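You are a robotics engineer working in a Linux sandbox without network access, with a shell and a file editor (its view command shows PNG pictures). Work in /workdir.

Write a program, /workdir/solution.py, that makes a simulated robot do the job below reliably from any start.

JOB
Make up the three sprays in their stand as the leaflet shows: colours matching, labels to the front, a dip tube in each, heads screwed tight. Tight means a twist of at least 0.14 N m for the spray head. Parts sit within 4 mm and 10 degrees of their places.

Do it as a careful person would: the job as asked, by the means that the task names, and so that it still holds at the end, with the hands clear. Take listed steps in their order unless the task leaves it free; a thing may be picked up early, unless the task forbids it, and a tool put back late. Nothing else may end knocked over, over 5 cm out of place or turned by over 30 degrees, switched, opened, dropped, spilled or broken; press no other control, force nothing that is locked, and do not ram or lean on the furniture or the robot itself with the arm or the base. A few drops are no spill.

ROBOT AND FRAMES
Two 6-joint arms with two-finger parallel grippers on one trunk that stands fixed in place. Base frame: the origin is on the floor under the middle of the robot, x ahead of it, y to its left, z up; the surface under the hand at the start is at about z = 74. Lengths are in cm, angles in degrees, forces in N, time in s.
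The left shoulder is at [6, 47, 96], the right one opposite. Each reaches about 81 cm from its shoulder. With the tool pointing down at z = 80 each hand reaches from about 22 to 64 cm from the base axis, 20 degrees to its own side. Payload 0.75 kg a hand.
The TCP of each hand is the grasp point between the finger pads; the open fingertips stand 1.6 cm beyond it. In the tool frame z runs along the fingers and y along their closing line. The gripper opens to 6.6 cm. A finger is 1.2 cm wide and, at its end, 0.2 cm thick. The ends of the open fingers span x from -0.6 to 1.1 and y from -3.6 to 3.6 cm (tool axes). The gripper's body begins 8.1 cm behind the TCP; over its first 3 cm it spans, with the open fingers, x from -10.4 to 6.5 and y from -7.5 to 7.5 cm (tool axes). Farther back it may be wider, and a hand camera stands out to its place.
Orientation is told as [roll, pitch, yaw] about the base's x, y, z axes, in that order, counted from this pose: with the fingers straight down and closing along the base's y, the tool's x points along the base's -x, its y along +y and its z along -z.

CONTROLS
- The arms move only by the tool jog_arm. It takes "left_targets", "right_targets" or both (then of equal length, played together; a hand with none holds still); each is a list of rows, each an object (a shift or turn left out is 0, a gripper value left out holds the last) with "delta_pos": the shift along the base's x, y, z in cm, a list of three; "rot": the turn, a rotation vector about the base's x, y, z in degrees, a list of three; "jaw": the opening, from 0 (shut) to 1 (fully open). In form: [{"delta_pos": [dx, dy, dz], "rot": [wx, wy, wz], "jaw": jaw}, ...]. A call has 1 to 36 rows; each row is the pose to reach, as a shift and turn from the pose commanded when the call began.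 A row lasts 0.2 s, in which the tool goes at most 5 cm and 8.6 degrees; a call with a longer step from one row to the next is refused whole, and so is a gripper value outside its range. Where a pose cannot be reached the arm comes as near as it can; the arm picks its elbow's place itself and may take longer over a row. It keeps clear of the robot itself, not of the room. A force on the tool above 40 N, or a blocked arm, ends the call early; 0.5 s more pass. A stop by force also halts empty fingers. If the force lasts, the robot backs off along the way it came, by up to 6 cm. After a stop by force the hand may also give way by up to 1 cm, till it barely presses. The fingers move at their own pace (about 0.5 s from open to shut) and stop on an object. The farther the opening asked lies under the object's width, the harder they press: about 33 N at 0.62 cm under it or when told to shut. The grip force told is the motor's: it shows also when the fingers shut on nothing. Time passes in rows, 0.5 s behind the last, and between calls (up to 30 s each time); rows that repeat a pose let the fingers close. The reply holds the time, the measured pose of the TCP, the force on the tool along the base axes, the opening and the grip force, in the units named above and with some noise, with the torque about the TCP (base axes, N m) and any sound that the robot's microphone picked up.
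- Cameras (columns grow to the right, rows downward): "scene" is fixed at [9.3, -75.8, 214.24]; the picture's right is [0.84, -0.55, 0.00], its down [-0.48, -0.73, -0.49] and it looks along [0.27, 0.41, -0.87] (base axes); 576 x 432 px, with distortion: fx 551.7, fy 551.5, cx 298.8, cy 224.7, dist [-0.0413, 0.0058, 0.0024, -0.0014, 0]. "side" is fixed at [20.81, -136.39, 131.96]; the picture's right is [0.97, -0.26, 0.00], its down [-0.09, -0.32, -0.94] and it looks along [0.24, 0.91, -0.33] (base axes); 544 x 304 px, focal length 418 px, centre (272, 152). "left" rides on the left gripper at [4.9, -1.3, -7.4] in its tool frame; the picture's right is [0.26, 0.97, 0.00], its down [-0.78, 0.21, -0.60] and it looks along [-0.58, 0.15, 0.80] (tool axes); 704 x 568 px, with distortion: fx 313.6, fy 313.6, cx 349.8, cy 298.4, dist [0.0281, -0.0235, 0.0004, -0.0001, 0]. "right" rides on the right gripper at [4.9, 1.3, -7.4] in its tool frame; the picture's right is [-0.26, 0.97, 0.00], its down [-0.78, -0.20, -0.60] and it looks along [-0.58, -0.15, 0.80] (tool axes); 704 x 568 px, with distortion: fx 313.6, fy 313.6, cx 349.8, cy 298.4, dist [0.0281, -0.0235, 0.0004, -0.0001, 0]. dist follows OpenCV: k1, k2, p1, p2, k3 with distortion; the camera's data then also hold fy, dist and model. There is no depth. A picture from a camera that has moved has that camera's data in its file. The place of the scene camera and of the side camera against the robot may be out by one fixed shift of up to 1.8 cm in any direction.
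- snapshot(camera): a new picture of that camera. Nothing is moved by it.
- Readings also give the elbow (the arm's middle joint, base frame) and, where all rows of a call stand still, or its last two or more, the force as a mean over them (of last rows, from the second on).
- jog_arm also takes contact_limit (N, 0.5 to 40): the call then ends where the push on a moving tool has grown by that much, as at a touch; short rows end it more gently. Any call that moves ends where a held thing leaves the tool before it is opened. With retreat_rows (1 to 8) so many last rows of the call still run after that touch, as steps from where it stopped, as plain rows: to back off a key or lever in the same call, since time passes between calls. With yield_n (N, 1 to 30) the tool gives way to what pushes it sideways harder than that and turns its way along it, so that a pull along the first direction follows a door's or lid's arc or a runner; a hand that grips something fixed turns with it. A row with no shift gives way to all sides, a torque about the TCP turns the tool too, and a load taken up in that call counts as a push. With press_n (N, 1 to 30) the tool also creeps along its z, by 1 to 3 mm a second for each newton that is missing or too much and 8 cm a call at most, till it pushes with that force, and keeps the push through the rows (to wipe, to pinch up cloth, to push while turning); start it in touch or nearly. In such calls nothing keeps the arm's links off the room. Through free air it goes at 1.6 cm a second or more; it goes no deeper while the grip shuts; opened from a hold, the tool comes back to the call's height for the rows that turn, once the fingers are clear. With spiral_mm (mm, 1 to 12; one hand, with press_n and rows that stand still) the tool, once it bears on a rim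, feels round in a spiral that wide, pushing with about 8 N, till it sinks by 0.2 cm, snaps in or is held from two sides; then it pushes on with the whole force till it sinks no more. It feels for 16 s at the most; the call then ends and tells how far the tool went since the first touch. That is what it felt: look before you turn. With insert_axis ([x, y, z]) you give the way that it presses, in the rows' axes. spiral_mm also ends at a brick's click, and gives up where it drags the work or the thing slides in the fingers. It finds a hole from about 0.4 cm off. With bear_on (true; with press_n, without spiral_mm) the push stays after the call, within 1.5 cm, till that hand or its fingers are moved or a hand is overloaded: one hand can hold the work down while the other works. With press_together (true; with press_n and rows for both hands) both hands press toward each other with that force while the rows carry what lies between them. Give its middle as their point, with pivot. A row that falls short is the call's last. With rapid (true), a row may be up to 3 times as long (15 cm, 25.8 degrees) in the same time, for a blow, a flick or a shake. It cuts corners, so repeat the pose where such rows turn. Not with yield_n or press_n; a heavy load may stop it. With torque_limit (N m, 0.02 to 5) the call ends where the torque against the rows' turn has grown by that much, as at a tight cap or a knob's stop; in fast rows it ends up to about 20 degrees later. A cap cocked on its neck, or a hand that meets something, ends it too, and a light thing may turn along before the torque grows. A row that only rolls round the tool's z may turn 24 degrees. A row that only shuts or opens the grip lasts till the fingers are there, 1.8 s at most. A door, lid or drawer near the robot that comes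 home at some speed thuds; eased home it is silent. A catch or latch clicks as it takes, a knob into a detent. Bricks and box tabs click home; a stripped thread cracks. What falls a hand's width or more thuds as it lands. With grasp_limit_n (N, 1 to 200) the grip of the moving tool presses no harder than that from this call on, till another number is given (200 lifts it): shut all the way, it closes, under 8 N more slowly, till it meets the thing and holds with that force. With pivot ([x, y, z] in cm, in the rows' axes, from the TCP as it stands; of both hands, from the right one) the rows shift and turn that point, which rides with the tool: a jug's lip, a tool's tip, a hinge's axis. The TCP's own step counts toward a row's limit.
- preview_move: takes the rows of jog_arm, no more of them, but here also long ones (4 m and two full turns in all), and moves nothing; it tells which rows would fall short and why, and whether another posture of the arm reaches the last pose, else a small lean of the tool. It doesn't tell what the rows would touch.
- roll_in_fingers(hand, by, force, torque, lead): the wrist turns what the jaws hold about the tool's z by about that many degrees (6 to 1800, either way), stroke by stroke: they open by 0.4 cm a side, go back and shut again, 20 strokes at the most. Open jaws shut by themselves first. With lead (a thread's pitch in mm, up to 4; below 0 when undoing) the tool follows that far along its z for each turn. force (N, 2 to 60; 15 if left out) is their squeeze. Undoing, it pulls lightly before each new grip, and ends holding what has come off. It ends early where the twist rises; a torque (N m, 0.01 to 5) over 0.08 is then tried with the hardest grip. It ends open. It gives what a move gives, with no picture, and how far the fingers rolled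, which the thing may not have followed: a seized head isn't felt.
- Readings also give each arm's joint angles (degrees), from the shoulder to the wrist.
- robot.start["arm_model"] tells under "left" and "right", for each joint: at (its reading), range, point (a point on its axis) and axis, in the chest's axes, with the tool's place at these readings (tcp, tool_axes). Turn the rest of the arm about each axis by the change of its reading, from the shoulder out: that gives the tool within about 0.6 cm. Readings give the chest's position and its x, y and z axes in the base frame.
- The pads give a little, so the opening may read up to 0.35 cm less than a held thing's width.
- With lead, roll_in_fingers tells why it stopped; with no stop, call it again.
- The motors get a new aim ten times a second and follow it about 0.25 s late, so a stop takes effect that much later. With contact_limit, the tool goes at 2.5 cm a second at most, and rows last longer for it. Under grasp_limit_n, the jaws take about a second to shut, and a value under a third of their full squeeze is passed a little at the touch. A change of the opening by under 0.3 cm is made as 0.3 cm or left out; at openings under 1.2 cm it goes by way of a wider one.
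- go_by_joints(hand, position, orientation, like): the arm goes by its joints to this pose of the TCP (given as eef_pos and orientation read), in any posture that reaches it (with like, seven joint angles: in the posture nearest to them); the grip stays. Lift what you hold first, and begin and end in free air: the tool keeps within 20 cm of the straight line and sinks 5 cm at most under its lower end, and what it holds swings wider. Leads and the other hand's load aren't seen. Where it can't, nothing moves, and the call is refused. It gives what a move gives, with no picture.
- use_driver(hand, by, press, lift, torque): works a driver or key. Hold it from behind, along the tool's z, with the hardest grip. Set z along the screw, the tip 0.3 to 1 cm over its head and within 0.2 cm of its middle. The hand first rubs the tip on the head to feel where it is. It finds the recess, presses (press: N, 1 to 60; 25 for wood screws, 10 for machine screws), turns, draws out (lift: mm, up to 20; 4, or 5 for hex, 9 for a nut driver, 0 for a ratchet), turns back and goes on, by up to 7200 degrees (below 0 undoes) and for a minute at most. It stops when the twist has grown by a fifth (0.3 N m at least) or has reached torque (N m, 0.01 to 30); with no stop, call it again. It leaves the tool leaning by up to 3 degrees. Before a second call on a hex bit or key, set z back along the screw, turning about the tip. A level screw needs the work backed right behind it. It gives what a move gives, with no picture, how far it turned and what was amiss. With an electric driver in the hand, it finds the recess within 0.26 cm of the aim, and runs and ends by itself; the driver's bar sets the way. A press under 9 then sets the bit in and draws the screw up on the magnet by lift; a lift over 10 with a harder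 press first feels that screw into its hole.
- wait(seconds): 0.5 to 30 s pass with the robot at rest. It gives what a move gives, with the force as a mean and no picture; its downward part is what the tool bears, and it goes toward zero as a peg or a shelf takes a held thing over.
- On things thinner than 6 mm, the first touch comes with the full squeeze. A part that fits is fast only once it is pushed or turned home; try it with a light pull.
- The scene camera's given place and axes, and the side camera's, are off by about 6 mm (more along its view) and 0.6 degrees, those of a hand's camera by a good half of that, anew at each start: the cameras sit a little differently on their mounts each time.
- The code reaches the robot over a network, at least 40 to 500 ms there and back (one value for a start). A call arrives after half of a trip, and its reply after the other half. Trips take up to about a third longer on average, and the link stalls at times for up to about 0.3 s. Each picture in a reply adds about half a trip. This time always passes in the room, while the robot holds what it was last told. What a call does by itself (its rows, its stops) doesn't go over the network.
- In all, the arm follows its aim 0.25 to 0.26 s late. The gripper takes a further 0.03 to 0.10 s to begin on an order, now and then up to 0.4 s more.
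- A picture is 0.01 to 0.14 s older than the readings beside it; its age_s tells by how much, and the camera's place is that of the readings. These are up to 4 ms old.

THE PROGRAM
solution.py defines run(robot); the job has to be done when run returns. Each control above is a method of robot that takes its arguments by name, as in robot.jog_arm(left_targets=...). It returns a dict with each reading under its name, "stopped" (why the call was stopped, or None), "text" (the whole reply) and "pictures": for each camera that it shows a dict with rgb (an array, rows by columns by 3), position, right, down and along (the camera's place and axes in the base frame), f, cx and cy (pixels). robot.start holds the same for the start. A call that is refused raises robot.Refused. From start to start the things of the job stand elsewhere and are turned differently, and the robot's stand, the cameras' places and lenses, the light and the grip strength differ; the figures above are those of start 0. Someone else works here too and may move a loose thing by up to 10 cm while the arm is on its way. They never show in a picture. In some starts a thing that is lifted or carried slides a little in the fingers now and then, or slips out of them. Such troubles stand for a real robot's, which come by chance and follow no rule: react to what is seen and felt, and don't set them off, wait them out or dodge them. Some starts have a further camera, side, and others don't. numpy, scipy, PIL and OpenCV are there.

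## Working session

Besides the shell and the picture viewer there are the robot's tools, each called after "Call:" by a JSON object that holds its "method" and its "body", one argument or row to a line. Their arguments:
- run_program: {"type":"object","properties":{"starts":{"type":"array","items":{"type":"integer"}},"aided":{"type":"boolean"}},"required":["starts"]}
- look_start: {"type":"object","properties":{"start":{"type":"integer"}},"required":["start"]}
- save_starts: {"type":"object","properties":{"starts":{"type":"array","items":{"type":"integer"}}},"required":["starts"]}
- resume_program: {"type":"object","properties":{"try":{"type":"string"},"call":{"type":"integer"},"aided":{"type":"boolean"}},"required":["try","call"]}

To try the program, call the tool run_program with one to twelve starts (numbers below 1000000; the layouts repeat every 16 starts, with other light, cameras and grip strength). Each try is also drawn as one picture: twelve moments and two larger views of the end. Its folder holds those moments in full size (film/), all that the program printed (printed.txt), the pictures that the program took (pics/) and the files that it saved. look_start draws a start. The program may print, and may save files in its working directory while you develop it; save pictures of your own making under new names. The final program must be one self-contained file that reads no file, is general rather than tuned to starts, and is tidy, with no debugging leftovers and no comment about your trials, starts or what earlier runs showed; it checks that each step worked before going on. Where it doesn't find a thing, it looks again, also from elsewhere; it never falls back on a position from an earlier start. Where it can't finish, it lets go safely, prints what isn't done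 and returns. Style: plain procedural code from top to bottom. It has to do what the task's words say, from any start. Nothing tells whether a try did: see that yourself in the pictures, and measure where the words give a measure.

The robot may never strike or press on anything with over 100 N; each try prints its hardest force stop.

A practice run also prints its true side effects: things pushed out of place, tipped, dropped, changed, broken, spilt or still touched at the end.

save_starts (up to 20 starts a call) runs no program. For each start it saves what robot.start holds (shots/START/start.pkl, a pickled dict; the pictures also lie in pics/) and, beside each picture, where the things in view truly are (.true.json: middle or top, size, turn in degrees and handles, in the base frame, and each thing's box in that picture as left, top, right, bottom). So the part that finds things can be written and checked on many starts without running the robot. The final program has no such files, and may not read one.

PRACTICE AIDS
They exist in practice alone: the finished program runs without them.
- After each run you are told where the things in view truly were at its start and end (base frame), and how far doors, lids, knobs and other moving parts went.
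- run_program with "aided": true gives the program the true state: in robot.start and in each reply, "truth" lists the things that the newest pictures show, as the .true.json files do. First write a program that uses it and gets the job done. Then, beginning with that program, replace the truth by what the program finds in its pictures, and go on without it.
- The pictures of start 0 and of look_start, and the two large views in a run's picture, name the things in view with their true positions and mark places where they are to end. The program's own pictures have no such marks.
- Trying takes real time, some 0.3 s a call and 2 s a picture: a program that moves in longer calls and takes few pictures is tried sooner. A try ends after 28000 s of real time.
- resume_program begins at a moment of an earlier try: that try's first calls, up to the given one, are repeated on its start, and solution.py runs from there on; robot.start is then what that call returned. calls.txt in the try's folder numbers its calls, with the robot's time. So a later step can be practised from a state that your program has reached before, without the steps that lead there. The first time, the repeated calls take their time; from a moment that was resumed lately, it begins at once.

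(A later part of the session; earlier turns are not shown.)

```bash
cd /workdir && sed -n 1,520p solution.py
```

```text
"""Make up three sprays in their stand: bottles first, then dip tubes, then spray heads.

Lengths are in cm and angles in degrees. A pose is a 4 x 4 matrix.
"""
import heapq
import itertools
import math

import cv2
import numpy as np
from numpy.linalg import inv, norm
from scipy import ndimage
from scipy.linalg import block_diag, eigvalsh
from scipy.spatial import ConvexHull
from scipy.spatial.distance import cdist

# ---------------------------------------------------------------- geometry

TABLE, TABLE_MIDDLE = 74.0, (41.0, -10.0)
HANDS = ("left", "right")
OTHER = {"left": "right", "right": "left"}
SHOULDER = {"left": np.array([6.0, 47.0, 96.0]), "right": np.array([6.0, -47.0, 96.0])}
MIRROR = {"left": np.array([-1.0, 1, 1, -1, 1, -1]), "right": np.ones(6)}
UPPER_ARM, FOREARM, WRIST = math.hypot(30, 6), 30.0, 20.0
CRANK = math.degrees(math.atan2(6, 30))
JOINT_LOW = np.array([-150.0, -70, CRANK + 18, -165, 18, -170])
JOINT_HIGH = np.array([150.0, 68, 160, 165, 123, 170])
DOWN = np.diag([-1.0, 1, -1, 1])
FLANGE = np.array([[0.0, 0, 1, WRIST], [0, 1, 0, 0], [-1, 0, 0, 0], [0, 0, 0, 1]])
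EYE = np.eye(4)


def shift(x=0.0, y=0.0, z=0.0):
    pose = np.eye(4)
    pose[:3, 3] = x, y, z
    return pose


def turn(axis, angle):
    """A turn about axis 0, 1 or 2; for an array of angles, an array of poses."""
    angle = np.radians(angle)
    pose = np.zeros(np.shape(angle) + (4, 4))
    i, j = (axis + 1) % 3, (axis + 2) % 3
    pose[..., axis, axis] = pose[..., 3, 3] = 1
    pose[..., i, i] = pose[..., j, j] = np.cos(angle)
    pose[..., j, i] = np.sin(angle)
    pose[..., i, j] = -pose[..., j, i]
    return pose


def nudge(step):
    """The pose for a rotation vector followed by a shift (six numbers)."""
    pose = shift(*step[3:])
    pose[:3, :3] = cv2.Rodrigues(np.radians(np.asarray(step[:3], float)))[0]
    return pose


def rotation_vector(rotation):
    sines = np.array([rotation[2, 1] - rotation[1, 2], rotation[0, 2] - rotation[2, 0], rotation[1, 0] - rotation[0, 1]])
    if np.trace(rotation) > 2.99:
        return np.degrees(sines / 2)
    return np.degrees(cv2.Rodrigues(np.ascontiguousarray(rotation))[0][:, 0])


def difference(first, second):
    """The nudge that takes the first pose to the second, in the first one's axes."""
    pose = inv(first) @ second
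    return np.r_[rotation_vector(pose[:3, :3]), pose[:3, 3]]


def adjoint(pose):
    """Takes a small nudge in the axes of pose to the axes that pose is given in."""
    rotation, out = pose[:3, :3], np.zeros((6, 6))
    out[:3, :3] = out[3:, 3:] = rotation
    out[3:, :3] = np.cross(pose[:3, 3], rotation.T).T * np.pi / 180
    return out


def apply(pose, points):
    return np.asarray(points, float) @ pose[:3, :3].T + pose[:3, 3]


def flat(points):
    """Places on the table as complex numbers."""
    return points[..., 0] + 1j * points[..., 1]


def heading(vector):
    return np.degrees(np.arctan2(vector[..., 1], vector[..., 0]))


def lean(vector):
    """The angle between a unit vector and straight up."""
    return np.degrees(np.arccos(np.clip(vector[..., 2], -1, 1)))


def ramp(x, zero, one):
    return np.clip((x - zero) / (one - zero), 0, 1)


def arm_frames(hand, joints):
    """The frames of the six joints and of the tool, for one posture or an array of them."""
    q = np.moveaxis(np.asarray(joints) * MIRROR[hand], -1, 0)
    frames = [shift(*SHOULDER[hand]) @ turn(2, q[0])]
    for step in (turn(1, q[1]), shift(6, 0, 30) @ turn(1, q[2] - 90), shift(20) @ turn(0, q[3]),
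                 shift(10) @ turn(1, q[4]), turn(0, q[5]), FLANGE):
        frames.append(frames[-1] @ step)
    return frames


def forward(hand, joints):
    return arm_frames(hand, joints)[-1]


def inverse(hand, pose):
    """The joint angles that put the tool at a pose or an array of poses; NaN where it is too far."""
    wrist = pose[..., :3, 3] - WRIST * pose[..., :3, 2] - SHOULDER[hand]
    span = norm(wrist, axis=-1)
    span = np.where((span > 10) & (span < UPPER_ARM + FOREARM), span, np.nan)
    inner = np.arccos((UPPER_ARM ** 2 + span ** 2 - FOREARM ** 2) / (2 * UPPER_ARM * span))
    q1 = heading(wrist)
    q2 = np.degrees(np.arccos(wrist[..., 2] / span) - inner) - CRANK
    q3 = np.degrees(np.arccos((span ** 2 - UPPER_ARM ** 2 - FOREARM ** 2) / (2 * UPPER_ARM * FOREARM))) + CRANK
    rest = turn(1, 90 - q2 - q3) @ turn(2, -q1) @ pose @ inv(FLANGE)
    bends = (np.arctan2(rest[..., 1, 0], -rest[..., 2, 0]), np.arccos(np.clip(rest[..., 0, 0], -1, 1)),
             np.arctan2(rest[..., 0, 1], rest[..., 0, 2]))
    return np.stack([q1, q2, q3, *np.degrees(bends)], -1) * MIRROR[hand]


# ---------------------------------------------------------------- shapes
# A shape is a list of convex parts, each with the paint that its outline is recognised by.

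KINDS = ("stand", "bottle", "head", "tube")
COLOURS = ("blue", "green", "pink")
PITCH, SOCKET_PITCH = 11.2, 7.35
POCKET_FLOOR, POCKET_TOP = 1.2, 4.2
BOTTLE_HEIGHT, TUBE_FLANGE = 14.2, 13.25
TUBE_SEAT = shift(z=BOTTLE_HEIGHT - TUBE_FLANGE)
HEAD_LOOSE, HEAD_TIGHT, THREAD = 13.4, 12.6, 720.0


def part(points, paint, labelled=False, faint=False, spacing=4.0):
    """A convex part. Its outline is sampled every so many pixels; that of a faint part is often not seen."""
    points = np.asarray(points, float)
    low, high = points.min(0), points.max(0)
    return {"points": points, "paint": paint, "labelled": labelled, "faint": faint or paint == "white", "spacing": spacing,
            "middle": (low + high) / 2, "half": (high - low) / 2, "planes": np.unique(ConvexHull(points).equations.round(5), axis=0)}


def box(xs, ys, zs):
    return np.array(list(itertools.product(xs, ys, zs)), float)


def lathe(*sections, count=32):
    """Points round the z axis; a section is (z, radius) or (z, x radius, y radius, squareness)."""
    angles = np.arange(count) * 2 * np.pi / count
    circle = np.c_[np.cos(angles), np.sin(angles)]
    rings = []
    for z, *size in sections:
        rx, ry, power = size if len(size) == 3 else (size[0], size[0], 2)
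        rings.append(np.c_[np.sign(circle) * abs(circle) ** (2 / power) * (rx, ry), np.full(count, z)])
    return np.vstack(rings)


def slab(profile, half_width, radius):
    """An outline in the x-z plane, drawn out along y, with rounded edges."""
    corners = np.array(profile, float)
    sides = np.roll(corners, -1, 0) - corners
    normals = np.c_[sides[:, 1], -sides[:, 0]] / norm(sides, axis=1)[:, None]
    mitres = normals + np.roll(normals, 1, 0)
    core = corners - radius * mitres / (mitres * normals).sum(1)[:, None]
    ball = np.delete(box(*[(-1, 0, 1)] * 3), 13, 0)
    ball *= radius / norm(ball, axis=1)[:, None]
    return np.vstack([ball + (x, y, z) for x, z in core for y in (radius - half_width, half_width - radius)])


def stand_shape():
    """x runs from the blue pocket to the pink one; the front, with the colour patches, faces -y."""
    parts = [part(box(np.linspace(-15.8, 15.8, 17), (-4, 4), (0.2, 1.05)), "grey")]
    for x, colour in zip((-PITCH, 0, PITCH), COLOURS):
        walls = np.vstack([box((-3.7, 3.7), (-2.55, 2.55), [POCKET_FLOOR]), box((-3.44, 3.44), (-2.34, 2.34), [4.15])])
        parts.append(part(walls + (x, 0, 0), "grey"))
        parts.append(part(box((x - 2.59, x + 2.59), (-2.58, -2.49), (1.87, 3.44)), colour))
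    return parts


def bottle_shape(colour):
    """The origin is under the middle of the foot; the front label faces -y."""
    body = lathe((0, 2.68, 1.63, 3), (0.17, 2.94, 1.89, 3), (8.26, 2.94, 1.89, 3), (9.28, 2.67, 1.9, 2.8),
                 (11.12, 2.01, 1.79, 2.3), (12.25, 1.37))
    return [part(body, colour, labelled=True), part(lathe((12.15, 1.29), (BOTTLE_HEIGHT, 1.29)), colour, faint=True)]


def tube_shape():
    """From the top down: plug, flange, cone, the stem in two lengths, and the tip, which is the origin."""
    return [part(lathe((13.41, 0.59), (14.4, 0.59), count=20), "white"), part(lathe((TUBE_FLANGE, 1.19), (13.41, 1.19)), "white"),
            part(lathe((12.1, 0.3), (12.8, 0.88), (TUBE_FLANGE, 0.88), count=12), None),
            part(lathe((5.4, 0.26), (12.1, 0.26), count=12), "white"), part(lathe((0, 0.26), (5.4, 0.26), count=12), "white"),
            part(lathe((0, 0.26), (0.05, 0.26), count=12), "white", spacing=0.6)]


def head_shape(colour):
    """The origin is under the middle of the collar; the nozzle points along -x."""
    profile = [(3.7, 3.47), (2.56, 6.13), (1.75, 6.63), (-3.95, 7.0), (-3.93, 4.93), (-1.19, 3.97)]
    return [part(lathe((0, 1.72), (2.8, 1.72), (3.3, 1.26)), colour), part(lathe((3.2, 1.16), (4.4, 1.16), count=24), colour),
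            part(slab(profile, 1.15, 0.36), colour),
            part(slab([(-3.9, 5.22), (-3.9, 6.72), (-5.17, 6.72), (-5.17, 5.22)], 0.74, 0.2), "white"),
            part(box((-3.9, -2.4), (-0.65, 0.65), (0.5, 4.8)), None)]


FINGER = [part([(0.83, 0, 1.5), (-0.16, 0, 1.5), (0.83, 0.16, 1.5), (-0.16, 0.16, 1.5),
                (-2.02, 0.49, -4), (1.8, 1.91, -3), (-2.02, 1.99, -4), (1.8, 0.49, -3)], "black"),
          part(lathe((0.8, 2.05), (3.8, 2.05), count=12)[:, [0, 2, 1]] + (0.9, 0, -5.55), None),
          part(np.vstack([box([0.9], (0.8, 3.8), [-5.5]), box([-3.4], (0.7, 4.5), [-7]), box([-2], (0.5, 2), [-4])]), None)]
PALM = part(np.vstack([box((-10.4, 6.5), (-7.5, 7.5), (-8.1, -11)), box((-5, 5), (-5, 5), [-24])]), None)
DECK = part(box(np.linspace(-15, 18, 8), np.linspace(-62, 62, 32), (78, 83.5)), None)


def finger_shape(gap):
    return [{**piece, "points": (piece["points"] + (0, gap / 2, 0)) * (1, side, 1),
             "planes": (piece["planes"] - np.outer(piece["planes"][:, 1], (0, 0, 0, gap / 2))) * (1, side, 1, 1)}
            for side in (-1, 1) for piece in FINGER]


def shape_of(kind, colour=None):
    if kind == "stand":
        return stand_shape()
    if kind == "tube":
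        return tube_shape()
    return bottle_shape(colour) if kind == "bottle" else head_shape(colour)


def hand_balls(gap):
    """Balls (x, y, z, radius) that cover a gripper, in its tool frame."""
    fingers = [(x, side * (gap / 2 + y), z, radius) for side in (-1, 1) for x, y, z, radius in
               ((0.33, 0.1, 1.1, 0.5), (0.3, 0.3, 0.2, 0.7), (0.2, 0.6, -1.2, 1.1), (0, 1.1, -3, 1.8), (0, 1.9, -5.5, 2.6))]
    body = [(x, y, -9.6, 2.3) for x in (-9, -6, -3, 0, 2.5, 5) for y in (-6, -3, 0, 3, 6) if x > -7 or abs(y) < 4]
    return np.array(fingers + body + [(4.9, 0, -7.4, 2.3), (-7, 0, -12.5, 3), (0, 0, -13, 5), (0, 0, -17, 4), (0, 0, -20, 4)])


def shape_balls(parts):
    """Small balls that fill the parts' bounding boxes."""
    balls = []
    for piece in parts:
        radius = min(0.8, piece["half"].min())
        spans = [np.linspace(-h, h, 1 + math.ceil(h - 0.2)) if h > 0.2 else [0] for h in piece["half"] - radius]
        balls += [(*(piece["middle"] + point), radius) for point in box(*spans)]
    return np.array(balls)


def shape_skin(parts, paint, count=150):
    """Points spread over the parts of one paint, and normals as long as the area that each stands for."""
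    hulls = [ConvexHull(piece["points"]) for piece in parts if piece["paint"] == paint]
    corners = np.vstack([hull.points[hull.simplices] for hull in hulls])
    normals = np.vstack([hull.equations[:, :3] for hull in hulls])
    areas = np.cumsum(norm(np.cross(corners[:, 1] - corners[:, 0], corners[:, 2] - corners[:, 0]), axis=1) / 2)
    chosen = np.searchsorted(areas, (np.arange(count) + 0.5) / count * areas[-1])
    shares = np.random.default_rng(0).dirichlet((1, 1, 1), count)
    return (corners[chosen] * shares[:, :, None]).sum(1), normals[chosen] * areas[-1] / count


# ---------------------------------------------------------------- world model
# Every node (arm, hand, camera, thing) has a pose in its parent and six error terms in one
# covariance matrix, so that a picture corrects the things and the arms together.

nodes = {}
state = {}
JOINT_DOUBT = (0.8, 0.6, 0.6, 3.0, 1.8, 3.2)
HAND_DOUBT = np.array([0.3, 0.3, 0.3, 0.1, 0.1, 0.12])


class Trouble(Exception):
    """A step did not work; the job looks again and goes on."""


def add_node(name, parent, pose, doubt, **more):
    if name not in nodes:
        nodes[name] = {"slot": slice(len(state["cov"]), len(state["cov"]) + 6)}
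        state["cov"] = np.pad(state["cov"], (0, 6))
    nodes[name].update(more)
    reset_node(name, parent, pose, doubt)


def reset_node(name, parent, pose, doubt):
    slot = nodes[name]["slot"]
    nodes[name].update(parent=parent, pose=pose)
    state["cov"][slot] = state["cov"][:, slot] = 0
    add_doubt(name, doubt)


def add_doubt(name, doubt):
    slot = nodes[name]["slot"]
    state["cov"][slot, slot] += np.diag(np.square(doubt))


def world(name):
    return EYE if name is None else world(nodes[name]["parent"]) @ nodes[name]["pose"]


def lineage(name):
    return [] if name is None else [name] + lineage(nodes[name]["parent"])


def sensitivity(name, frame):
    """How the error terms move a node, as a nudge in the axes of frame."""
    out = np.zeros((6, len(state["cov"])))
    for link in lineage(name):
        node = nodes[link]
        if "offset" in node:
            frames = arm_frames(node["hand"], joints(node["hand"]) + node["offset"])
            axes = [adjoint(inv(frame) @ joint)[:, axis] for joint, axis in zip(frames, (2, 1, 1, 0, 1, 0))]
            out[:, node["slot"]] = np.array(axes).T * MIRROR[node["hand"]]
        else:
            out[:, node["slot"]] = adjoint(inv(frame) @ world(link))
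    return out


def relative_sensitivity(name, base):
    frame = world(name)
    return sensitivity(name, frame) - sensitivity(base, frame)


def correct(sense, prior, step, posterior):
    """Spread a measured step, whose covariance went from prior to posterior, over all nodes."""
    gain = state["cov"] @ sense.T @ inv(prior)
    change = gain @ step
    cov = state["cov"] - gain @ (prior - posterior) @ gain.T
    state["cov"] = (cov + cov.T) / 2
    for node in nodes.values():
        if "offset" in node:
            node["offset"] = node["offset"] + change[node["slot"]]
            node["pose"] = forward(node["hand"], joints(node["hand"]) + node["offset"])
        else:
            node["pose"] = node["pose"] @ nudge(change[node["slot"]])


def constrain(name, base, pose, doubt):
    """Tell the model that a node lies at pose in base, give or take doubt."""
    sense = relative_sensitivity(name, base)
    prior = sense @ state["cov"] @ sense.T + 1e-8 * np.eye(6)
    gain = prior @ inv(prior + np.diag(np.square(doubt)))
    correct(sense, prior, gain @ difference(inv(world(base)) @ world(name), pose), prior - gain @ prior)


def reparent(name, parent):
    """Hand a node over to another parent, keeping its place and what is known of it."""
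    mix = np.eye(len(state["cov"]))
    mix[nodes[name]["slot"]] = relative_sensitivity(name, parent)
    state["cov"] = mix @ state["cov"] @ mix.T
    nodes[name].update(pose=inv(world(parent)) @ world(name), parent=parent)


def remember():
    return {name: dict(node) for name, node in nodes.items()}, state["cov"].copy(), state["reading"]


def recall(memory):
    for name, node in memory[0].items():
        nodes[name].update(node)
    state.update(cov=memory[1].copy(), reading=memory[2])


def things(kind=None):
    """The things whose places are known."""
    return [name for name, node in nodes.items() if "kind" in node and kind in (None, node["kind"])
            and all(nodes[link].get("found", True) for link in lineage(name))]


def lost():
    return [name for name, node in nodes.items() if "kind" in node and name not in things()]


def family(name):
    return [other for other in things() if name in lineage(other)]


def held(hand):
    return next((name for name in things() if nodes[name]["parent"] == hand), None)


def joints(hand):
    return np.array(state["reading"][hand + "_joint angles"])[[0, 1, 3, 4, 5, 6]]


def finger_gap(hand):
    return state["reading"][hand + "_finger_gap"]


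def take_reading(reply):
    """Follow the arms' readings; what was known of a hand's small errors fades as it moves."""
    state["reading"] = reply
    for hand in HANDS:
        arm, node = nodes[hand + " arm"], nodes[hand]
        pose = forward(hand, joints(hand) + arm["offset"])
        moved = difference(arm["pose"], pose)
        keep = math.exp(-norm(moved[:3]) / 150 - norm(moved[3:]) / 40)
        arm["pose"], node["pose"] = pose, nudge(keep * difference(EYE, node["pose"]))
        state["cov"][node["slot"]] *= keep
        state["cov"][:, node["slot"]] *= keep
        add_doubt(hand, HAND_DOUBT * math.sqrt(1 - keep ** 2))


def variety(shape):
    """Random costs that grow with the recent setbacks, so that what failed is tried another way."""
    return state["chance"].uniform(0, min(state["setbacks"], 3), shape)


def camera_pose(picture):
    pose = shift(*picture["position"])
    left, _, right = np.linalg.svd(np.array([picture["right"], picture["down"], picture["along"]]).T)
    pose[:3, :3] = left @ right
    return pose


def begin(robot):
    nodes.clear()
    state.update(robot=robot, reading=robot.start, cov=np.zeros((0, 0)), slack={hand: np.zeros(6) for hand in HANDS},
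                 chance=np.random.default_rng(0), heights=np.zeros(CHART_SIZE), posts=[], setbacks=0)
    for hand in HANDS:
        pose = forward(hand, joints(hand))
        add_node(hand + " arm", None, pose, JOINT_DOUBT, hand=hand, offset=np.zeros(6))
        add_node(hand, hand + " arm", EYE, HAND_DOUBT)
        add_node(hand + " camera", hand, inv(pose) @ camera_pose(robot.start["pictures"][hand]), (0.3,) * 6)


# ---------------------------------------------------------------- fitting shapes to pictures

TABLE_COLOUR = np.array([207.0, 200.0, 175.0])
EDGE_DOUBT = 1.8


def make_view(hand, picture):
    """A picture without distortion, its colours balanced on the table top."""
    lens = np.array([[picture["f"], 0, picture["cx"]], [0, picture.get("fy", picture["f"]), picture["cy"]], [0, 0, 1]])
    rgb = picture["rgb"]
    maps = cv2.initUndistortRectifyMap(lens, np.array(picture.get("dist", [0.0] * 5)), None, lens, rgb.shape[1::-1], cv2.CV_32FC1)
    rgb = cv2.remap(rgb, *maps, cv2.INTER_CUBIC, borderMode=cv2.BORDER_REPLICATE)
    view = {"hand": hand, "camera": hand + " camera", "lens": lens, "reading": state["reading"], "image": rgb}
    pixels, seen = locate(view, box(np.arange(24, 60, 1.5), np.arange(-50, 42, 1.5), [TABLE]))
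    colours = sample(cv2.blur(rgb, (3, 3)), pixels[seen]) + 1.0
    colours = colours[colours[:, 1] > 90]
    tints, node = np.log(colours / colours[:, 1:2] / TABLE_COLOUR * 200), nodes[view["camera"]]
    if "tints" not in node:
        node["tints"] = tints[colours[:, 1] >= np.median(colours[:, 1])]
    beige = norm(tints - np.median(node["tints"], 0), axis=1) < 0.05
    node["tints"] = np.vstack([node["tints"], tints[beige & (colours.max(1) < 245)]])[-5000:]
    level = np.percentile(colours[beige, 1], 65) if beige.sum() > 15 else 200
    image = rgb * np.float32(200 / level / np.exp(np.median(node["tints"], 0)))
    view["glare"] = rgb.min(-1) > 243
    view["image"] = cv2.GaussianBlur(np.where(rgb > 250, image.max(-1, keepdims=True), image), (0, 0), 0.7)
    return view


def project(view, points):
    return points[:, :2] / points[:, 2:] * np.diag(view["lens"])[:2] + view["lens"][:2, 2]


def in_picture(view, pixels, border=5):
    return ((pixels > border) & (pixels < np.array(view["image"].shape[1::-1]) - 1 - border)).all(1)


def locate(view, points):
    """The pixels of points of the base frame, and which of them lie in the picture."""
    points = apply(inv(world(view["camera"])), points)
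    pixels = project(view, np.c_[points[:, :2], np.maximum(points[:, 2], 1)])
    return pixels, (points[:, 2] > 1) & in_picture(view, pixels)


def sample(image, pixels):
    return np.stack([ndimage.map_coordinates(image[..., k], [pixels[..., 1], pixels[..., 0]], order=1, mode="nearest")
                     for k in range(3)], -1)


def likeness(paint, colours):
    """How much each colour looks like the paint, from 0 to 1."""
    red, green, blue = np.moveaxis(colours, -1, 0) / (colours.max(-1) + 12)
    cool = blue - red
    if paint == "green":
        return ramp(green - np.maximum(red, 1.03 * blue), 0.06, 0.2)
    if paint == "blue":
        return ramp(cool + 0.1 * ramp(colours[..., 2], 130, 170), 0.33, 0.5) * ramp(blue - green, 0.03, 0.12)
    if paint == "pink":
        return ramp(red - green, 0.12, 0.25) * ramp(blue - green, -0.02, 0.05)
    if paint == "grey":
        return ramp(cool, -0.07, 0.02) * ramp(cool, 0.5, 0.35) * ramp(abs(2 * green - red - blue), 0.3, 0.18) * ramp(colours[..., 0], 190, 160)
    if paint == "table":
        return ramp(cool, -0.06, -0.1) * ramp(cool, -0.27, -0.22) * ramp(abs(green - red + 0.03), 0.08, 0.05) * ramp(colours[..., 1], 70, 100)
    if paint == "table or wood":
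        return ramp(cool, -0.06, -0.1) * ramp(green - blue, 0, 0.05) * ramp(red - green, -0.05, 0) * ramp(colours[..., 0], 60, 90)
    if paint == "white":
        return ramp(cool, -0.13, -0.08) * ramp(cool, 0.13, 0.07) * ramp(abs(green - red), 0.12, 0.07) * ramp(colours[..., 1], 70, 110)
    return ramp(colours.max(-1), 105, 75) * ramp(np.ptp(colours, axis=-1), 30, 15)


def strength(paint, colours):
    """For rows of colours across an edge, a measure that falls where the paint ends."""
    if paint == "white":
        shades = colours.max(-1) + 12
        tints = 400 * np.ptp(colours, axis=-1) / ndimage.maximum_filter1d(shades, 9)
        whitest = np.where(tints < 40, shades, 12).max(1, keepdims=True)
        return -tints - 80 * ramp(shades, 122, 62) - 50 * ramp(shades / whitest, 0.88, 0.66)
    return colours @ {"green": (-0.5, 1, -0.5), "blue": (-1, 0, 1), "pink": (0.5, -1, 0.5), "grey": (-1, 0, 0), "black": (0, -1, 0)}[paint]


def silhouette(view, piece, pose):
    """The corners of a part's outline in the picture: their numbers and their pixels."""
    points = apply(pose, piece["points"])
    ahead = np.flatnonzero(points[:, 2] > 0.8)
    if len(ahead) < 3:
        return None
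    pixels = project(view, points[ahead])
    order = cv2.convexHull(pixels.astype(np.float32), returnPoints=False)[:, 0]
    return (ahead[order], pixels[order]) if len(order) > 2 else None


def depth_inside(polygon, pixels):
    sides = np.roll(polygon, -1, 0) - polygon
    normals = np.c_[sides[:, 1], -sides[:, 0]] / (norm(sides, axis=1)[:, None] + 1e-9)
    return -(pixels @ normals.T - (normals * polygon).sum(1)).max(1)
```

```bash
cd /workdir && sed -n 520,1020p solution.py
```

```text
def entry_depth(piece, pose, rays):
    normals = piece["planes"][:, :3] @ pose[:3, :3].T
    slopes = rays @ normals.T
    return np.where(slopes < -1e-9, (normals @ pose[:3, 3] - piece["planes"][:, 3]) / np.minimum(slopes, -1e-9), -np.inf).max(1)


def screens(view, without=()):
    """Every part that may hide something in this view, with its pose in the camera and its silhouette."""
    to_camera = inv(world(view["camera"]))
    shapes = [(nodes[name]["parts"], name) for name in things() if name not in without]
    shapes += [(finger_shape(finger_gap(hand)), hand) for hand in HANDS if hand not in without]
    placed = [(piece, to_camera @ world(name)) for parts, name in shapes for piece in parts]
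    placed += [(PALM, to_camera @ world(OTHER[view["hand"]])), (DECK, to_camera)]
    return [(piece, pose, shape[1]) for piece, pose in placed if (shape := silhouette(view, piece, pose))]


def is_sliver(polygon):
    """Whether a part shows too thin for its colour to be told."""
    return cv2.contourArea(np.float32(polygon)) < 1.5 * cv2.arcLength(np.float32(polygon), True)


def outline(view, parts, pose, others, margin=3.0):
    """Points along the visible outline of a shape: part, point, pixel and outward normal of each."""
    shapes = [silhouette(view, piece, pose) for piece in parts]
    rows = [np.zeros((0, 8))]
    for k, (piece, shape) in enumerate(zip(parts, shapes)):
        if shape and piece["paint"] and not (piece["paint"] in COLOURS and is_sliver(shape[1])):
            corners, pixels = piece["points"][shape[0]], shape[1]
            sides = np.roll(pixels, -1, 0) - pixels
            lengths = norm(sides, axis=1) + 1e-9
            ends = np.cumsum(lengths)
            along = np.arange(piece["spacing"] / 2, min(ends[-1], 20000), piece["spacing"])
            first = np.searchsorted(ends, along)
            second = (first + 1) % len(pixels)
            share = (1 - (ends[first] - along) / lengths[first])[:, None]
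            depths = apply(pose, corners)[:, 2:]
            deep_share = share * depths[first] / (share * depths[first] + (1 - share) * depths[second])
            rows.append(np.c_[np.full(len(along), k), corners[first] + deep_share * (corners[second] - corners[first]),
                              pixels[first] + share * sides[first], (sides[:, ::-1] * (1, -1) / lengths[:, None])[first]])
    rows = np.vstack(rows)
    rows = rows[in_picture(view, rows[:, 4:6])]
    owner, points, pixels, normals = rows[:, 0].astype(int), rows[:, 1:4], rows[:, 4:6], rows[:, 6:]
    paints = np.array([str(piece["paint"]) for piece in parts])[owner]
    in_camera = apply(pose, points)
    # A bottle's wall doesn't show its paint where the label is, nor where it is seen at a grazing angle.
    on_label = (abs(points - (0, 0, 6)) < (2.5, 9, 2.9)).all(1)
    grazed = (points[:, 2] < 8.2) & (abs(in_camera @ pose[:3, 2]) > 0.97 * norm(in_camera, axis=1))
    shown = ~(np.array([piece["labelled"] for piece in parts])[owner] & (on_label | grazed))
    covers = [(piece, pose, shape[1], k, 1.5, 0) for k, (piece, shape) in enumerate(zip(parts, shapes)) if shape]
    for piece, place, polygon, k, step, slack in covers + [(*other, -1, 0, margin) for other in others]:
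        near = shown & (owner != k) & ((pixels > polygon.min(0) - 20) & (pixels < polygon.max(0) + 20)).all(1)
        if near.any():
            near[near] = depth_inside(polygon, (pixels + step * normals)[near]) > -slack
            behind = entry_depth(piece, place, in_camera[near] / in_camera[near, 2:]) > in_camera[near, 2] - 0.05
            shown[near] = behind & (paints[near] != piece["paint"])
    in_camera = in_camera[shown]
    pull = np.c_[normals[shown], -(normals[shown] * in_camera[:, :2]).sum(1) / in_camera[:, 2]]
    pull = (pull * view["lens"][0, 0] / in_camera[:, 2:]) @ pose[:3, :3]
    return {"part": owner[shown], "paint": paints[shown], "pixel": pixels[shown], "normal": normals[shown],
            "slope": np.c_[np.cross(points[shown], pull) * np.pi / 180, pull]}


def find_edges(view, marks, reach):
    """For each outline point, how far along its normal the paint ends, and how clearly."""
    steps = np.arange(-reach - 4, reach + 5.0)
    colours = sample(view["image"], marks["pixel"][:, None] + steps[:, None] * marks["normal"][:, None])
    offsets, weights = np.zeros((2, len(colours)))
    inner = np.arange(4, len(steps) - 4)
    for paint in set(marks["paint"]):
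        chosen = marks["paint"] == paint
        like, level = likeness(paint, colours[chosen]), strength(paint, colours[chosen])
        if paint == "white":
            like = np.interp(level, (-85, -58, -28), (0, 0.4, 1.8))
        change = sum(like[:, inner - k] - like[:, inner + k] for k in (2, 3, 4)) / 3
        before, fall, after = (level[:, inner + k - 1] - level[:, inner + k + 1] for k in (-1, 0, 1))
        score = ramp(change, 0.2, 0.6) * ramp(fall, 3, 20) * (fall >= np.maximum(before, after))
        best = np.arange(len(score)), (score * (1 - 0.4 * (steps[inner] / reach) ** 2) * (1 + 0.002 * fall)).argmax(1)
        fine = 0.5 * (after - before)[best] / np.maximum((2 * fall - before - after)[best], 1e-6)
        offsets[chosen], weights[chosen] = steps[inner][best[1]] + np.clip(fine, -1, 1), score[best]
    return offsets, weights


def glossed(view, marks):
    """Which outline points have their colour a little way inside and none outside, as where a glossy rim mirrors the table."""
    colours = sample(view["image"], marks["pixel"][:, None] + np.array([[3], [-5], [-10], [-16]]) * marks["normal"][:, None])
    level = sum((marks["paint"] == colour)[:, None] * strength(colour, colours) for colour in COLOURS)
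    return (level[:, 0] < 20) & (level[:, 1:].max(1) > np.maximum(level[:, 0] + 25, 15))


def fit(view, parts, expected, prior, others, reach=36):
    """Fit a shape's outline to the picture; expected is its pose in the camera, prior the covariance of that.

    A seventh unknown takes up how far blur moves all edges outward, which would otherwise pass for nearness.
    Of the outline, "share" was found; "weakest" is that share for the direction of movement in which it is least.
    A fit is "patchy" if next to nothing of one part was found."""
    pose = expected
    slopes = outline(view, parts, pose, others)["slope"]
    if len(slopes) < 12:
        return None
    reach = min(reach, 5 + 2.5 * np.sqrt(np.percentile(((slopes @ prior) * slopes).sum(1), 92)))
    stiffness = block_diag(inv(prior), EDGE_DOUBT ** -2)
    for reach in [r for r in (36, 26, 18, 13, 9, 6) if r <= reach + 2] + [4, 3, 3]:
        marks = outline(view, parts, pose, others, 3 + reach / 3)
        offsets, weights = find_edges(view, marks, reach)
        slopes, step, scale = np.c_[marks["slope"], np.ones(len(offsets))], np.zeros(7), max(0.8, reach / 3)
        pull = stiffness[:, :6] @ difference(expected, pose)
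        for width, power in ((2, 1), (1, 1), (1, 2), (1, 2), (1, 2)):
            trust = weights / (1 + ((offsets - slopes @ step) / (scale * width)) ** 2) ** power / (2 * scale) ** 2
            information = slopes.T @ (slopes * trust[:, None]) + stiffness
            step = np.linalg.solve(information, slopes.T @ (trust * offsets) - pull)
        pose = pose @ nudge(step[:6])
    hits = (weights > 0.2) & (abs(offsets - slopes @ step) < 1.5)
    dazzled = view["glare"][tuple(np.int32(marks["pixel"] + 3 * marks["normal"])[:, ::-1].T)] & (marks["paint"] == "white")
    misses = ~hits * np.where(dazzled, 0.15, np.array([0.5 if piece["faint"] else 1 for piece in parts])[marks["part"]])
    found, whole = (slopes.T @ (slopes * counted[:, None]) / 4 + stiffness for counted in (hits, hits + misses))
    step, share = difference(expected, pose), hits.sum() / max((hits + misses * (1 - 0.7 * glossed(view, marks))).sum(), 1)
    return {"step": step, "cov": inv(information)[:6, :6], "surprise": math.sqrt(step @ stiffness[:6, :6] @ step), "good": hits.sum(),
            "missed": misses.sum(), "share": share, "weakest": eigvalsh(found, whole)[0],
            "patchy": (np.bincount(marks["part"], 1 - 10.0 * hits) >= 12).any()}


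# ---------------------------------------------------------------- motion

PLAY = np.array([0.2, 1.2, 0.35, 0.2, 0.2, 0.22])
JOINT_SWEEP = np.array([0.9, 0.9, 0.7, 0.3, 0.35, 0.15])
OPEN, FINGERTIP = 6.6, 1.6
CHART_SIZE = (70, 150)
CELLS = box(15 + np.arange(CHART_SIZE[0]), np.arange(CHART_SIZE[1]) - 90, [TABLE])


def sag(q):
    """How far the joints hang behind their aim under the arm's weight."""
    reach = UPPER_ARM * math.sin(math.radians(q[1] + CRANK)) + FOREARM * math.sin(math.radians(q[1] + q[2]))
    return np.array([0, 0.037 * reach - 0.35, 0, 0, 0.15, 0])


def posture(hand, pose):
    """The joint readings at which the tool truly is at a pose, or at each of an array of poses."""
    return inverse(hand, pose @ inv(nodes[hand]["pose"])) - nodes[hand + " arm"]["offset"]


def leeway(postures):
    """How far a posture stays from the joints' limits; below zero where it can't be reached."""
    return np.nan_to_num(np.minimum(postures - JOINT_LOW, JOINT_HIGH - postures).min(-1), nan=-99)


def load_balls(name, in_tool):
    balls = nodes[name]["balls"]
    return np.c_[apply(in_tool, balls[:, :3]), balls[:, 3]]


def carried(hand):
    return [load_balls(name, inv(world(hand)) @ world(name)) for name in things() if hand in lineage(name)]


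def arm_balls(hand, postures, balls):
    """Centres and radii of the balls given in the tool frame, then of those that cover the arm."""
    frames = arm_frames(hand, np.atleast_2d(postures) + nodes[hand + " arm"]["offset"])
    tool = frames[6] @ nodes[hand]["pose"]
    centres = balls[:, :3] @ tool[:, :3, :3].transpose(0, 2, 1) + tool[:, None, :3, 3]
    shoulder, elbow, wrist = (frames[i][:, None, :3, 3] for i in (1, 2, 4))
    share = np.linspace(0, 0.85, 6)[:, None]
    links = [elbow + share * (wrist - elbow), elbow + share[1:] * (shoulder - elbow)]
    return np.concatenate([centres] + links, 1), np.r_[balls[:, 3], np.full(11, 4.5)]


def cells_at(points):
    return tuple(np.clip(np.rint(points[..., k] - CELLS[0, k]), 0, CHART_SIZE[k] - 1).astype(int) for k in (0, 1))


def ground(points):
    return TABLE + state["heights"][cells_at(points)]


def box_distance(piece, points):
    out = abs(points - piece["middle"]) - piece["half"]
    return norm(np.maximum(out, 0), axis=-1) + np.minimum(out.max(-1), 0)


def room(centres, radii, ignore=()):
    """For each set of balls, the least distance to the robot's deck, to the table and to the things on it."""
    least = box_distance(DECK, centres) - 1
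    if TABLE not in ignore:
        least = np.minimum(least, centres[..., 2] - ground(centres))
    for post in state["posts"]:
        least = np.minimum(least, box_distance(post, centres))
    for name in things():
        if name not in ignore and not set(lineage(name)) & {*HANDS}:
            local = apply(inv(world(name)), centres)
            least = np.min([least] + [box_distance(piece, local) for piece in nodes[name]["parts"]], 0)
    return (least - radii).min(-1)


def clearance(hand, postures, balls, ignore=(), alone=False):
    centres, radii = arm_balls(hand, postures, balls)
    least = room(centres, radii, ignore)
    if not alone:
        other = OTHER[hand]
        far, far_radii = arm_balls(other, joints(other), np.vstack([hand_balls(OPEN)] + carried(other)))
        apart = (cdist(centres.reshape(-1, 3), far[0]) - far_radii).min(1).reshape(len(centres), -1) - radii
        least = np.minimum(least, apart.min(1) - 2)
    return least


def sweep(first, second):
    return norm((second - first) * JOINT_SWEEP)


def route(hand, goal, margin=2.0):
    """Postures that lead to goal with room to spare, or None. Near the ends, the room that these have is enough."""
    balls = np.vstack([hand_balls(finger_gap(hand))] + carried(hand))
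    ends = np.array([joints(hand), goal])
    at_ends, grace = clearance(hand, ends, balls), 0

    def is_clear(postures):
        from_ends = cdist(postures * JOINT_SWEEP, ends * JOINT_SWEEP)
        needed = np.minimum((at_ends - 0.25 + 0.15 * np.maximum(from_ends - grace, 0)).min(1), margin)
        return clearance(hand, postures, balls) >= needed

    def is_open(first, second):
        between = np.linspace(first, second, 2 + int(sweep(first, second) / 1.5))
        return is_clear(between[::6]).all() and is_clear(between).all()

    if is_open(*ends):
        return [goal]
    stops = []
    for pose in forward(hand, ends + nodes[hand + " arm"]["offset"]):
        inward = (SHOULDER[hand] - pose[:3, 3]) * (1, 1, 0) / norm((SHOULDER[hand] - pose[:3, 3])[:2])
        stops += [posture(hand, shift(*(back * inward + (0, 0, up))) @ pose) for up in (0, 3, 6, 10, 15, 20) for back in (0, 4, 10)]
    stops = [q for q in stops if leeway(q) > 0]
    for count, spread, grace in ((25, 8, 0), (50, 15, 8), (80, 30, 16)):
        guesses = np.linspace(*ends, count) + state["chance"].normal(size=(count, 6)) * spread * (0.7, 1, 1, 1, 1.2, 1.5)
        stops += list(np.clip(guesses, JOINT_LOW + 2, JOINT_HIGH - 2))
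        stops = [q for q, clear in zip(stops, is_clear(np.array(stops))) if clear]
        points = np.array([*ends, *stops])
        cost = cdist(points * JOINT_SWEEP, points * JOINT_SWEEP)
        queue, done, checks = [(0.0, 0.0, (0,))], set(), 0
        while queue and checks < 2500:
            _, spent, path = heapq.heappop(queue)
            if path[-1] in done:
                continue
            checks += 1
            if len(path) > 1 and not is_open(points[path[-2]], points[path[-1]]):
                continue
            if path[-1] == 1:
                return list(points[list(path[1:])])
            done.add(path[-1])
            for k in set(range(len(points))) - done:
                total = spent + cost[path[-1], k] + 3
                heapq.heappush(queue, (total + 1.5 * cost[k, 1], total, path + (k,)))
    return None


def jog(hand, postures, pace=4.0, gap=None, touch=False, first_rows=(), **options):
    """Drive the arm through postures at pace cm a row, leading each joint by its play.

    Returns why the robot stopped early, or None."""
    path = [joints(hand)]
    for q in postures:
        path += list(np.linspace(path[-1], q, 2 + int(sweep(path[-1], q) / 0.3))[1:])
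    slack, aims = state["slack"][hand], []
    for before, q in zip(path[:1] + path, path):
        slack = np.clip(slack - 10 * (q - before), -PLAY, PLAY) if aims else slack
        aims.append(q - sag(q) - slack)
    poses, kept = forward(hand, np.array(aims)), [0]
    for k in range(2, len(aims)):
        step = difference(poses[kept[-1]], poses[k])
        if norm(forward(hand, path[k])[:3, 3] - forward(hand, path[kept[-1]])[:3, 3]) > pace \
                or norm(step[3:]) > 4.8 or norm(step[:3]) > 8.2 or sweep(path[kept[-1]], path[k]) > 2 * pace:
            kept.append(k - 1)
    kept.append(len(aims) - 1)
    for first in range(0, len(kept) - 1, 35):
        chunk = kept[first:first + 36]
        rows = [{"delta_pos": (poses[k] - poses[chunk[0]])[:3, 3].tolist(),
                 "rot": rotation_vector(poses[k][:3, :3] @ poses[chunk[0]][:3, :3].T).tolist()} for k in chunk[1:]]
        if gap is not None:
            rows[0]["jaw"] = gap / OPEN
        reply = state["robot"].jog_arm(**{hand + "_targets": [*first_rows, *rows]}, **options)
        take_reading(reply)
        if reply["stopped"] or "out of reach" in reply["text"]:
            state["slack"] = {side: -sag(joints(side)) for side in HANDS}
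            return reply["stopped"] or "out of reach"
    moved = abs(joints(hand) - path[0]) > 0.25
    left_over = joints(hand) - sag(joints(hand)) - aims[-1]
    state["slack"][hand] = left_over if touch else np.where(moved, slack, np.clip(left_over, -PLAY, PLAY))
    return None


def straight(first, second):
    """Poses along the straight way between two poses of the tool."""
    step = difference(first, second)
    count = 1 + int(max(norm(step[3:]), norm(step[:3]) / 5))
    return np.array([first @ nudge(step * k / count) for k in range(1, count + 1)])


def follow(hand, poses, pace=2.0, **options):
    postures = posture(hand, poses)
    if leeway(postures).min() < -6 or any(sweep(*pair) > 22 for pair in zip([joints(hand), *postures], postures)):
        raise Trouble("the way is out of the %s arm's reach" % hand)
    return jog(hand, postures, pace, **options)


def slide(hand, pose, pace=2.0, **options):
    return follow(hand, straight(world(hand), pose), pace, **options)


def is_at(hand, pose, within):
    """Whether the tool is near a pose; the height of a held thing matters less than its place."""
    error = (pose - world(hand))[:3, 3] * (1, 1, 0.4 if held(hand) else 1)
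    return norm(error) < within and norm(difference(world(hand), pose)[:3]) < 0.6 + 3 * within


def settle(hand, pose, within=0.15):
    """Go straight to pose, though not into the table, and take out what the soft joints leave over."""
    balls = hand_balls(finger_gap(hand))
    pose = shift(z=(TABLE - 0.1 + balls[:, 3] - apply(pose, balls[:, :3])[:, 2]).max(initial=0)) @ pose
    if not held(hand) and room(apply(pose, balls[:, :3]), balls[:, 3]) < -1:
        raise Trouble("there is no room for the %s hand" % hand)
    for _ in range(3):
        if slide(hand, pose):
            raise Trouble("the %s hand met something" % hand)
        if is_at(hand, pose, within):
            break


def travel(hand, pose, gap=None):
    """Go to a pose by a clear way."""
    goal = posture(hand, pose)
    postures = route(hand, goal) if leeway(goal) > -6 else None
    if postures is None:
        raise Trouble("no clear way for the %s hand" % hand)
    if jog(hand, postures, 2.5 if held(hand) else 4.0, gap):
        raise Trouble("the %s hand was stopped on its way" % hand)


def park(hand):
    parked = shift(28, SHOULDER[hand][1], 106) @ DOWN
    if norm(difference(world(hand), parked)[3:]) > 3:
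        travel(hand, parked)


def relax(hand):
    """Take the aim back to where the hand is, so that it no longer pushes."""
    jog(hand, [joints(hand)])


def set_fingers(hand, gap, force=200):
    row = {"jaw": gap / OPEN}
    take_reading(state["robot"].jog_arm(**{hand + "_targets": [row] * 3}, grasp_limit_n=force))


# ---------------------------------------------------------------- looking

FIT_FLOOR = np.diag([0.2, 0.2, 0.2, 0.03, 0.03, 0.05]) ** 2


def in_socket(name):
    return nodes[name]["kind"] == "tube" and not nodes[name]["parent"] and lean(world(name)[:3, 2]) < 10


def track(view, name, reach=36):
    """Fit a thing or a hand in a view and correct the model by it. Returns the fit, or None if it is out of sight."""
    parts = finger_shape(finger_gap(name)) if name in HANDS else nodes[name]["parts"][:-2 if in_socket(name) else None]
    sense = relative_sensitivity(name, view["camera"])
    prior = sense @ state["cov"] @ sense.T + FIT_FLOOR
    result = fit(view, parts, inv(world(view["camera"])) @ world(name), prior, screens(view, [name]), reach)
    if result:
        result["sound"] = result["share"] > 0.55 and result["surprise"] < 6
        if result["sound"]:
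            correct(sense, prior, result["step"], result["cov"])
            if nodes[name].get("kind") in ("stand", "bottle"):
                nodes[name]["front"] += front_vote(view, name)
    return result


def unsettle(name, frame, doubt):
    """Allow for a thing to have moved, by a doubt that is given in the axes of frame."""
    spread = adjoint(inv(world(name)) @ frame) * doubt
    state["cov"][nodes[name]["slot"], nodes[name]["slot"]] += spread @ spread.T


def middle(name):
    return apply(world(name), nodes[name]["skin"][0].mean(0))


def loosen(name, angle, distance):
    """Allow for a thing to have turned and slid in the ways that its place lets it."""
    parent = nodes[name]["parent"]
    if parent in HANDS:
        unsettle(name, world(parent), (0.5, angle, 0.8 if nodes[name]["hold"] == "head" else angle / 2, distance, 0.08, distance))
    elif parent:
        add_doubt(name, (0.3, 0.3, angle * (1.5 if nodes[name]["kind"] == "head" else 0.3), 0.05, 0.05, 0.05))
    else:
        unsettle(name, shift(*middle(name)), (angle / 30, angle / 30, angle, distance, distance, 0.01))


def slips(name):
    """Poses that a thing may have got to unnoticed: the stand slides along itself, a bottle turns, a held thing swings."""
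    node = nodes[name]
    moves = {"stand": [shift(x) for x in (2, -2, 4, -4)], "bottle": [turn(2, 25), turn(2, -25)]}.get(node["kind"], [])
    swings = (8, -8, 16, -16, 26, -26, 40, -40, 55, -55, 70, -70) if node["parent"] in HANDS else ()
    return [node["pose"] @ move for move in [EYE] + moves] + [shift(z=1) @ turn(1, angle) @ shift(z=-1) @ node["pose"] for angle in swings]


def is_whole(result):
    return bool(result and result["sound"] and result["weakest"] > 0.15)


def follow_up(view, name):
    """Track a thing; if its outline is not all there, see whether it fits much better a little farther off."""
    before, poses = remember(), slips(name)
    first = best = track(view, name)
    if not first or is_whole(first) and (name != held(view["hand"]) or first["missed"] < 5):
        return first
    after, bar = remember(), max(1.15 * first["good"] - first["missed"], 0) + 15
    for pose in poses:
        recall(before)
        nodes[name]["pose"] = pose
        loosen(name, 8, 0.5 if nodes[name]["parent"] else 1)
        result = track(view, name)
        if is_whole(result) and not result["patchy"] and result["good"] > 1.1 * first["good"] + 10 and result["good"] - result["missed"] > bar:
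            best, after, bar = result, remember(), result["good"] - result["missed"]
    recall(after)
    return best


def colours_at(view, name, points):
    """The colours at points of a thing, in its own axes; NaN where they are out of sight."""
    points = apply(world(name), points)
    pixels, shown = locate(view, points)
    points = apply(inv(world(view["camera"])), points)
    for piece, pose, polygon in screens(view, [name]):
        shown &= (depth_inside(polygon, pixels) < -3) | (entry_depth(piece, pose, points / points[:, 2:]) > points[:, 2])
    return np.where(shown[:, None], sample(view["image"], pixels), np.nan)


def front_vote(view, name):
    """Above 0 if the view shows that the front of a bottle or of the stand faces -y, below 0 if it faces +y."""
    eye = apply(inv(world(name)), world(view["camera"])[:3, 3]) - (0, 0, 4)
    side, weight = np.sign(eye[1]), ramp(abs(eye[1]) / norm(eye), 0.25, 0.5) * ramp(norm(eye), 90, 40)
    if name == "stand":
        colours = colours_at(view, name, box(np.add.outer((-PITCH, 0, PITCH), (-1.5, 0, 1.5)).ravel(), [2.55 * side], [2.65]))
        votes = np.max([likeness(colour, colours) for colour in COLOURS], 0) - 0.4
    else:
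        # The front label has a dark band where the back one is white, and is white where the back one has its bar code.
        shades = colours_at(view, name, box(np.linspace(-1.2, 1.2, 9), [1.87 * side], (4.3, 4.7, 7.9, 8.3))).min(1).reshape(9, 2, 2).mean(2)
        votes = np.clip(np.log((shades[:, 0] + 10) / (shades[:, 1] + 10)) - 0.15, -0.6, 0.6)
    return -side * weight * np.nansum(votes) / 4


def flip(name):
    """Take a thing to stand the other way round."""
    mix = np.eye(len(state["cov"]))
    mix[nodes[name]["slot"], nodes[name]["slot"]] = adjoint(turn(2, 180))
    state["cov"] = mix @ state["cov"] @ mix.T
    nodes[name].update(pose=nodes[name]["pose"] @ turn(2, 180), front=-nodes[name]["front"])


def photograph(hand):
    take_reading(state["robot"].wait(seconds=0.5))
    view = make_view(hand, state["robot"].snapshot(camera=hand)["pictures"][hand])
    if finger_gap(hand) > 6 and nodes[hand].get("sightings", 0) < 3:
        result = track(view, hand)
        nodes[hand]["sightings"] = nodes[hand].get("sightings", 0) + bool(result and result["sound"])
    return view


def look(hand):
    """Take a picture with a hand's camera and correct the model by all that it shows. Returns the fits."""
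    view = photograph(hand)
    return {name: follow_up(view, name) for kind in KINDS for name in things(kind)}


def seen(fits, name):
    return bool(fits[name] and fits[name]["sound"])


def is_there(all_fits, name):
    """Whether some picture shows a thing; for a bottle that they all hide, the stand that holds it will do."""
    hidden = nodes[name]["parent"] == "stand" and not any(missed(fits, name) for fits in all_fits)
    return any(seen(fits, name) or hidden and seen(fits, "stand") for fits in all_fits)


def missed(fits, name):
    return bool(fits[name] and not fits[name]["sound"] and fits[name]["missed"] > 15)


def viewpoints(hand, point, bearings, slopes, ignore, axis):
    """Tool poses from which the hand's camera has a clear sight of a point, at best along an axis, and the cost of each."""
    bearing, slope, roll = np.repeat(box(bearings, slopes, range(0, 360, 30)), 3, 0).T
    distance = np.resize((21, 28, 36), len(roll))
    cameras = shift(*point) @ turn(2, bearing) @ turn(1, 90 + slope) @ turn(2, roll)
    cameras[:, :3, 3] -= cameras[:, :3, 2] * distance[:, None]
    tools = cameras @ turn(0, -15) @ inv(nodes[hand + " camera"]["pose"])
    postures = posture(hand, tools)
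    good = leeway(postures) > 4
    if held(hand) or not good.any():
        return tools, np.full(len(tools), np.inf)
    tools, postures, cameras = tools[good], postures[good], cameras[good]
```

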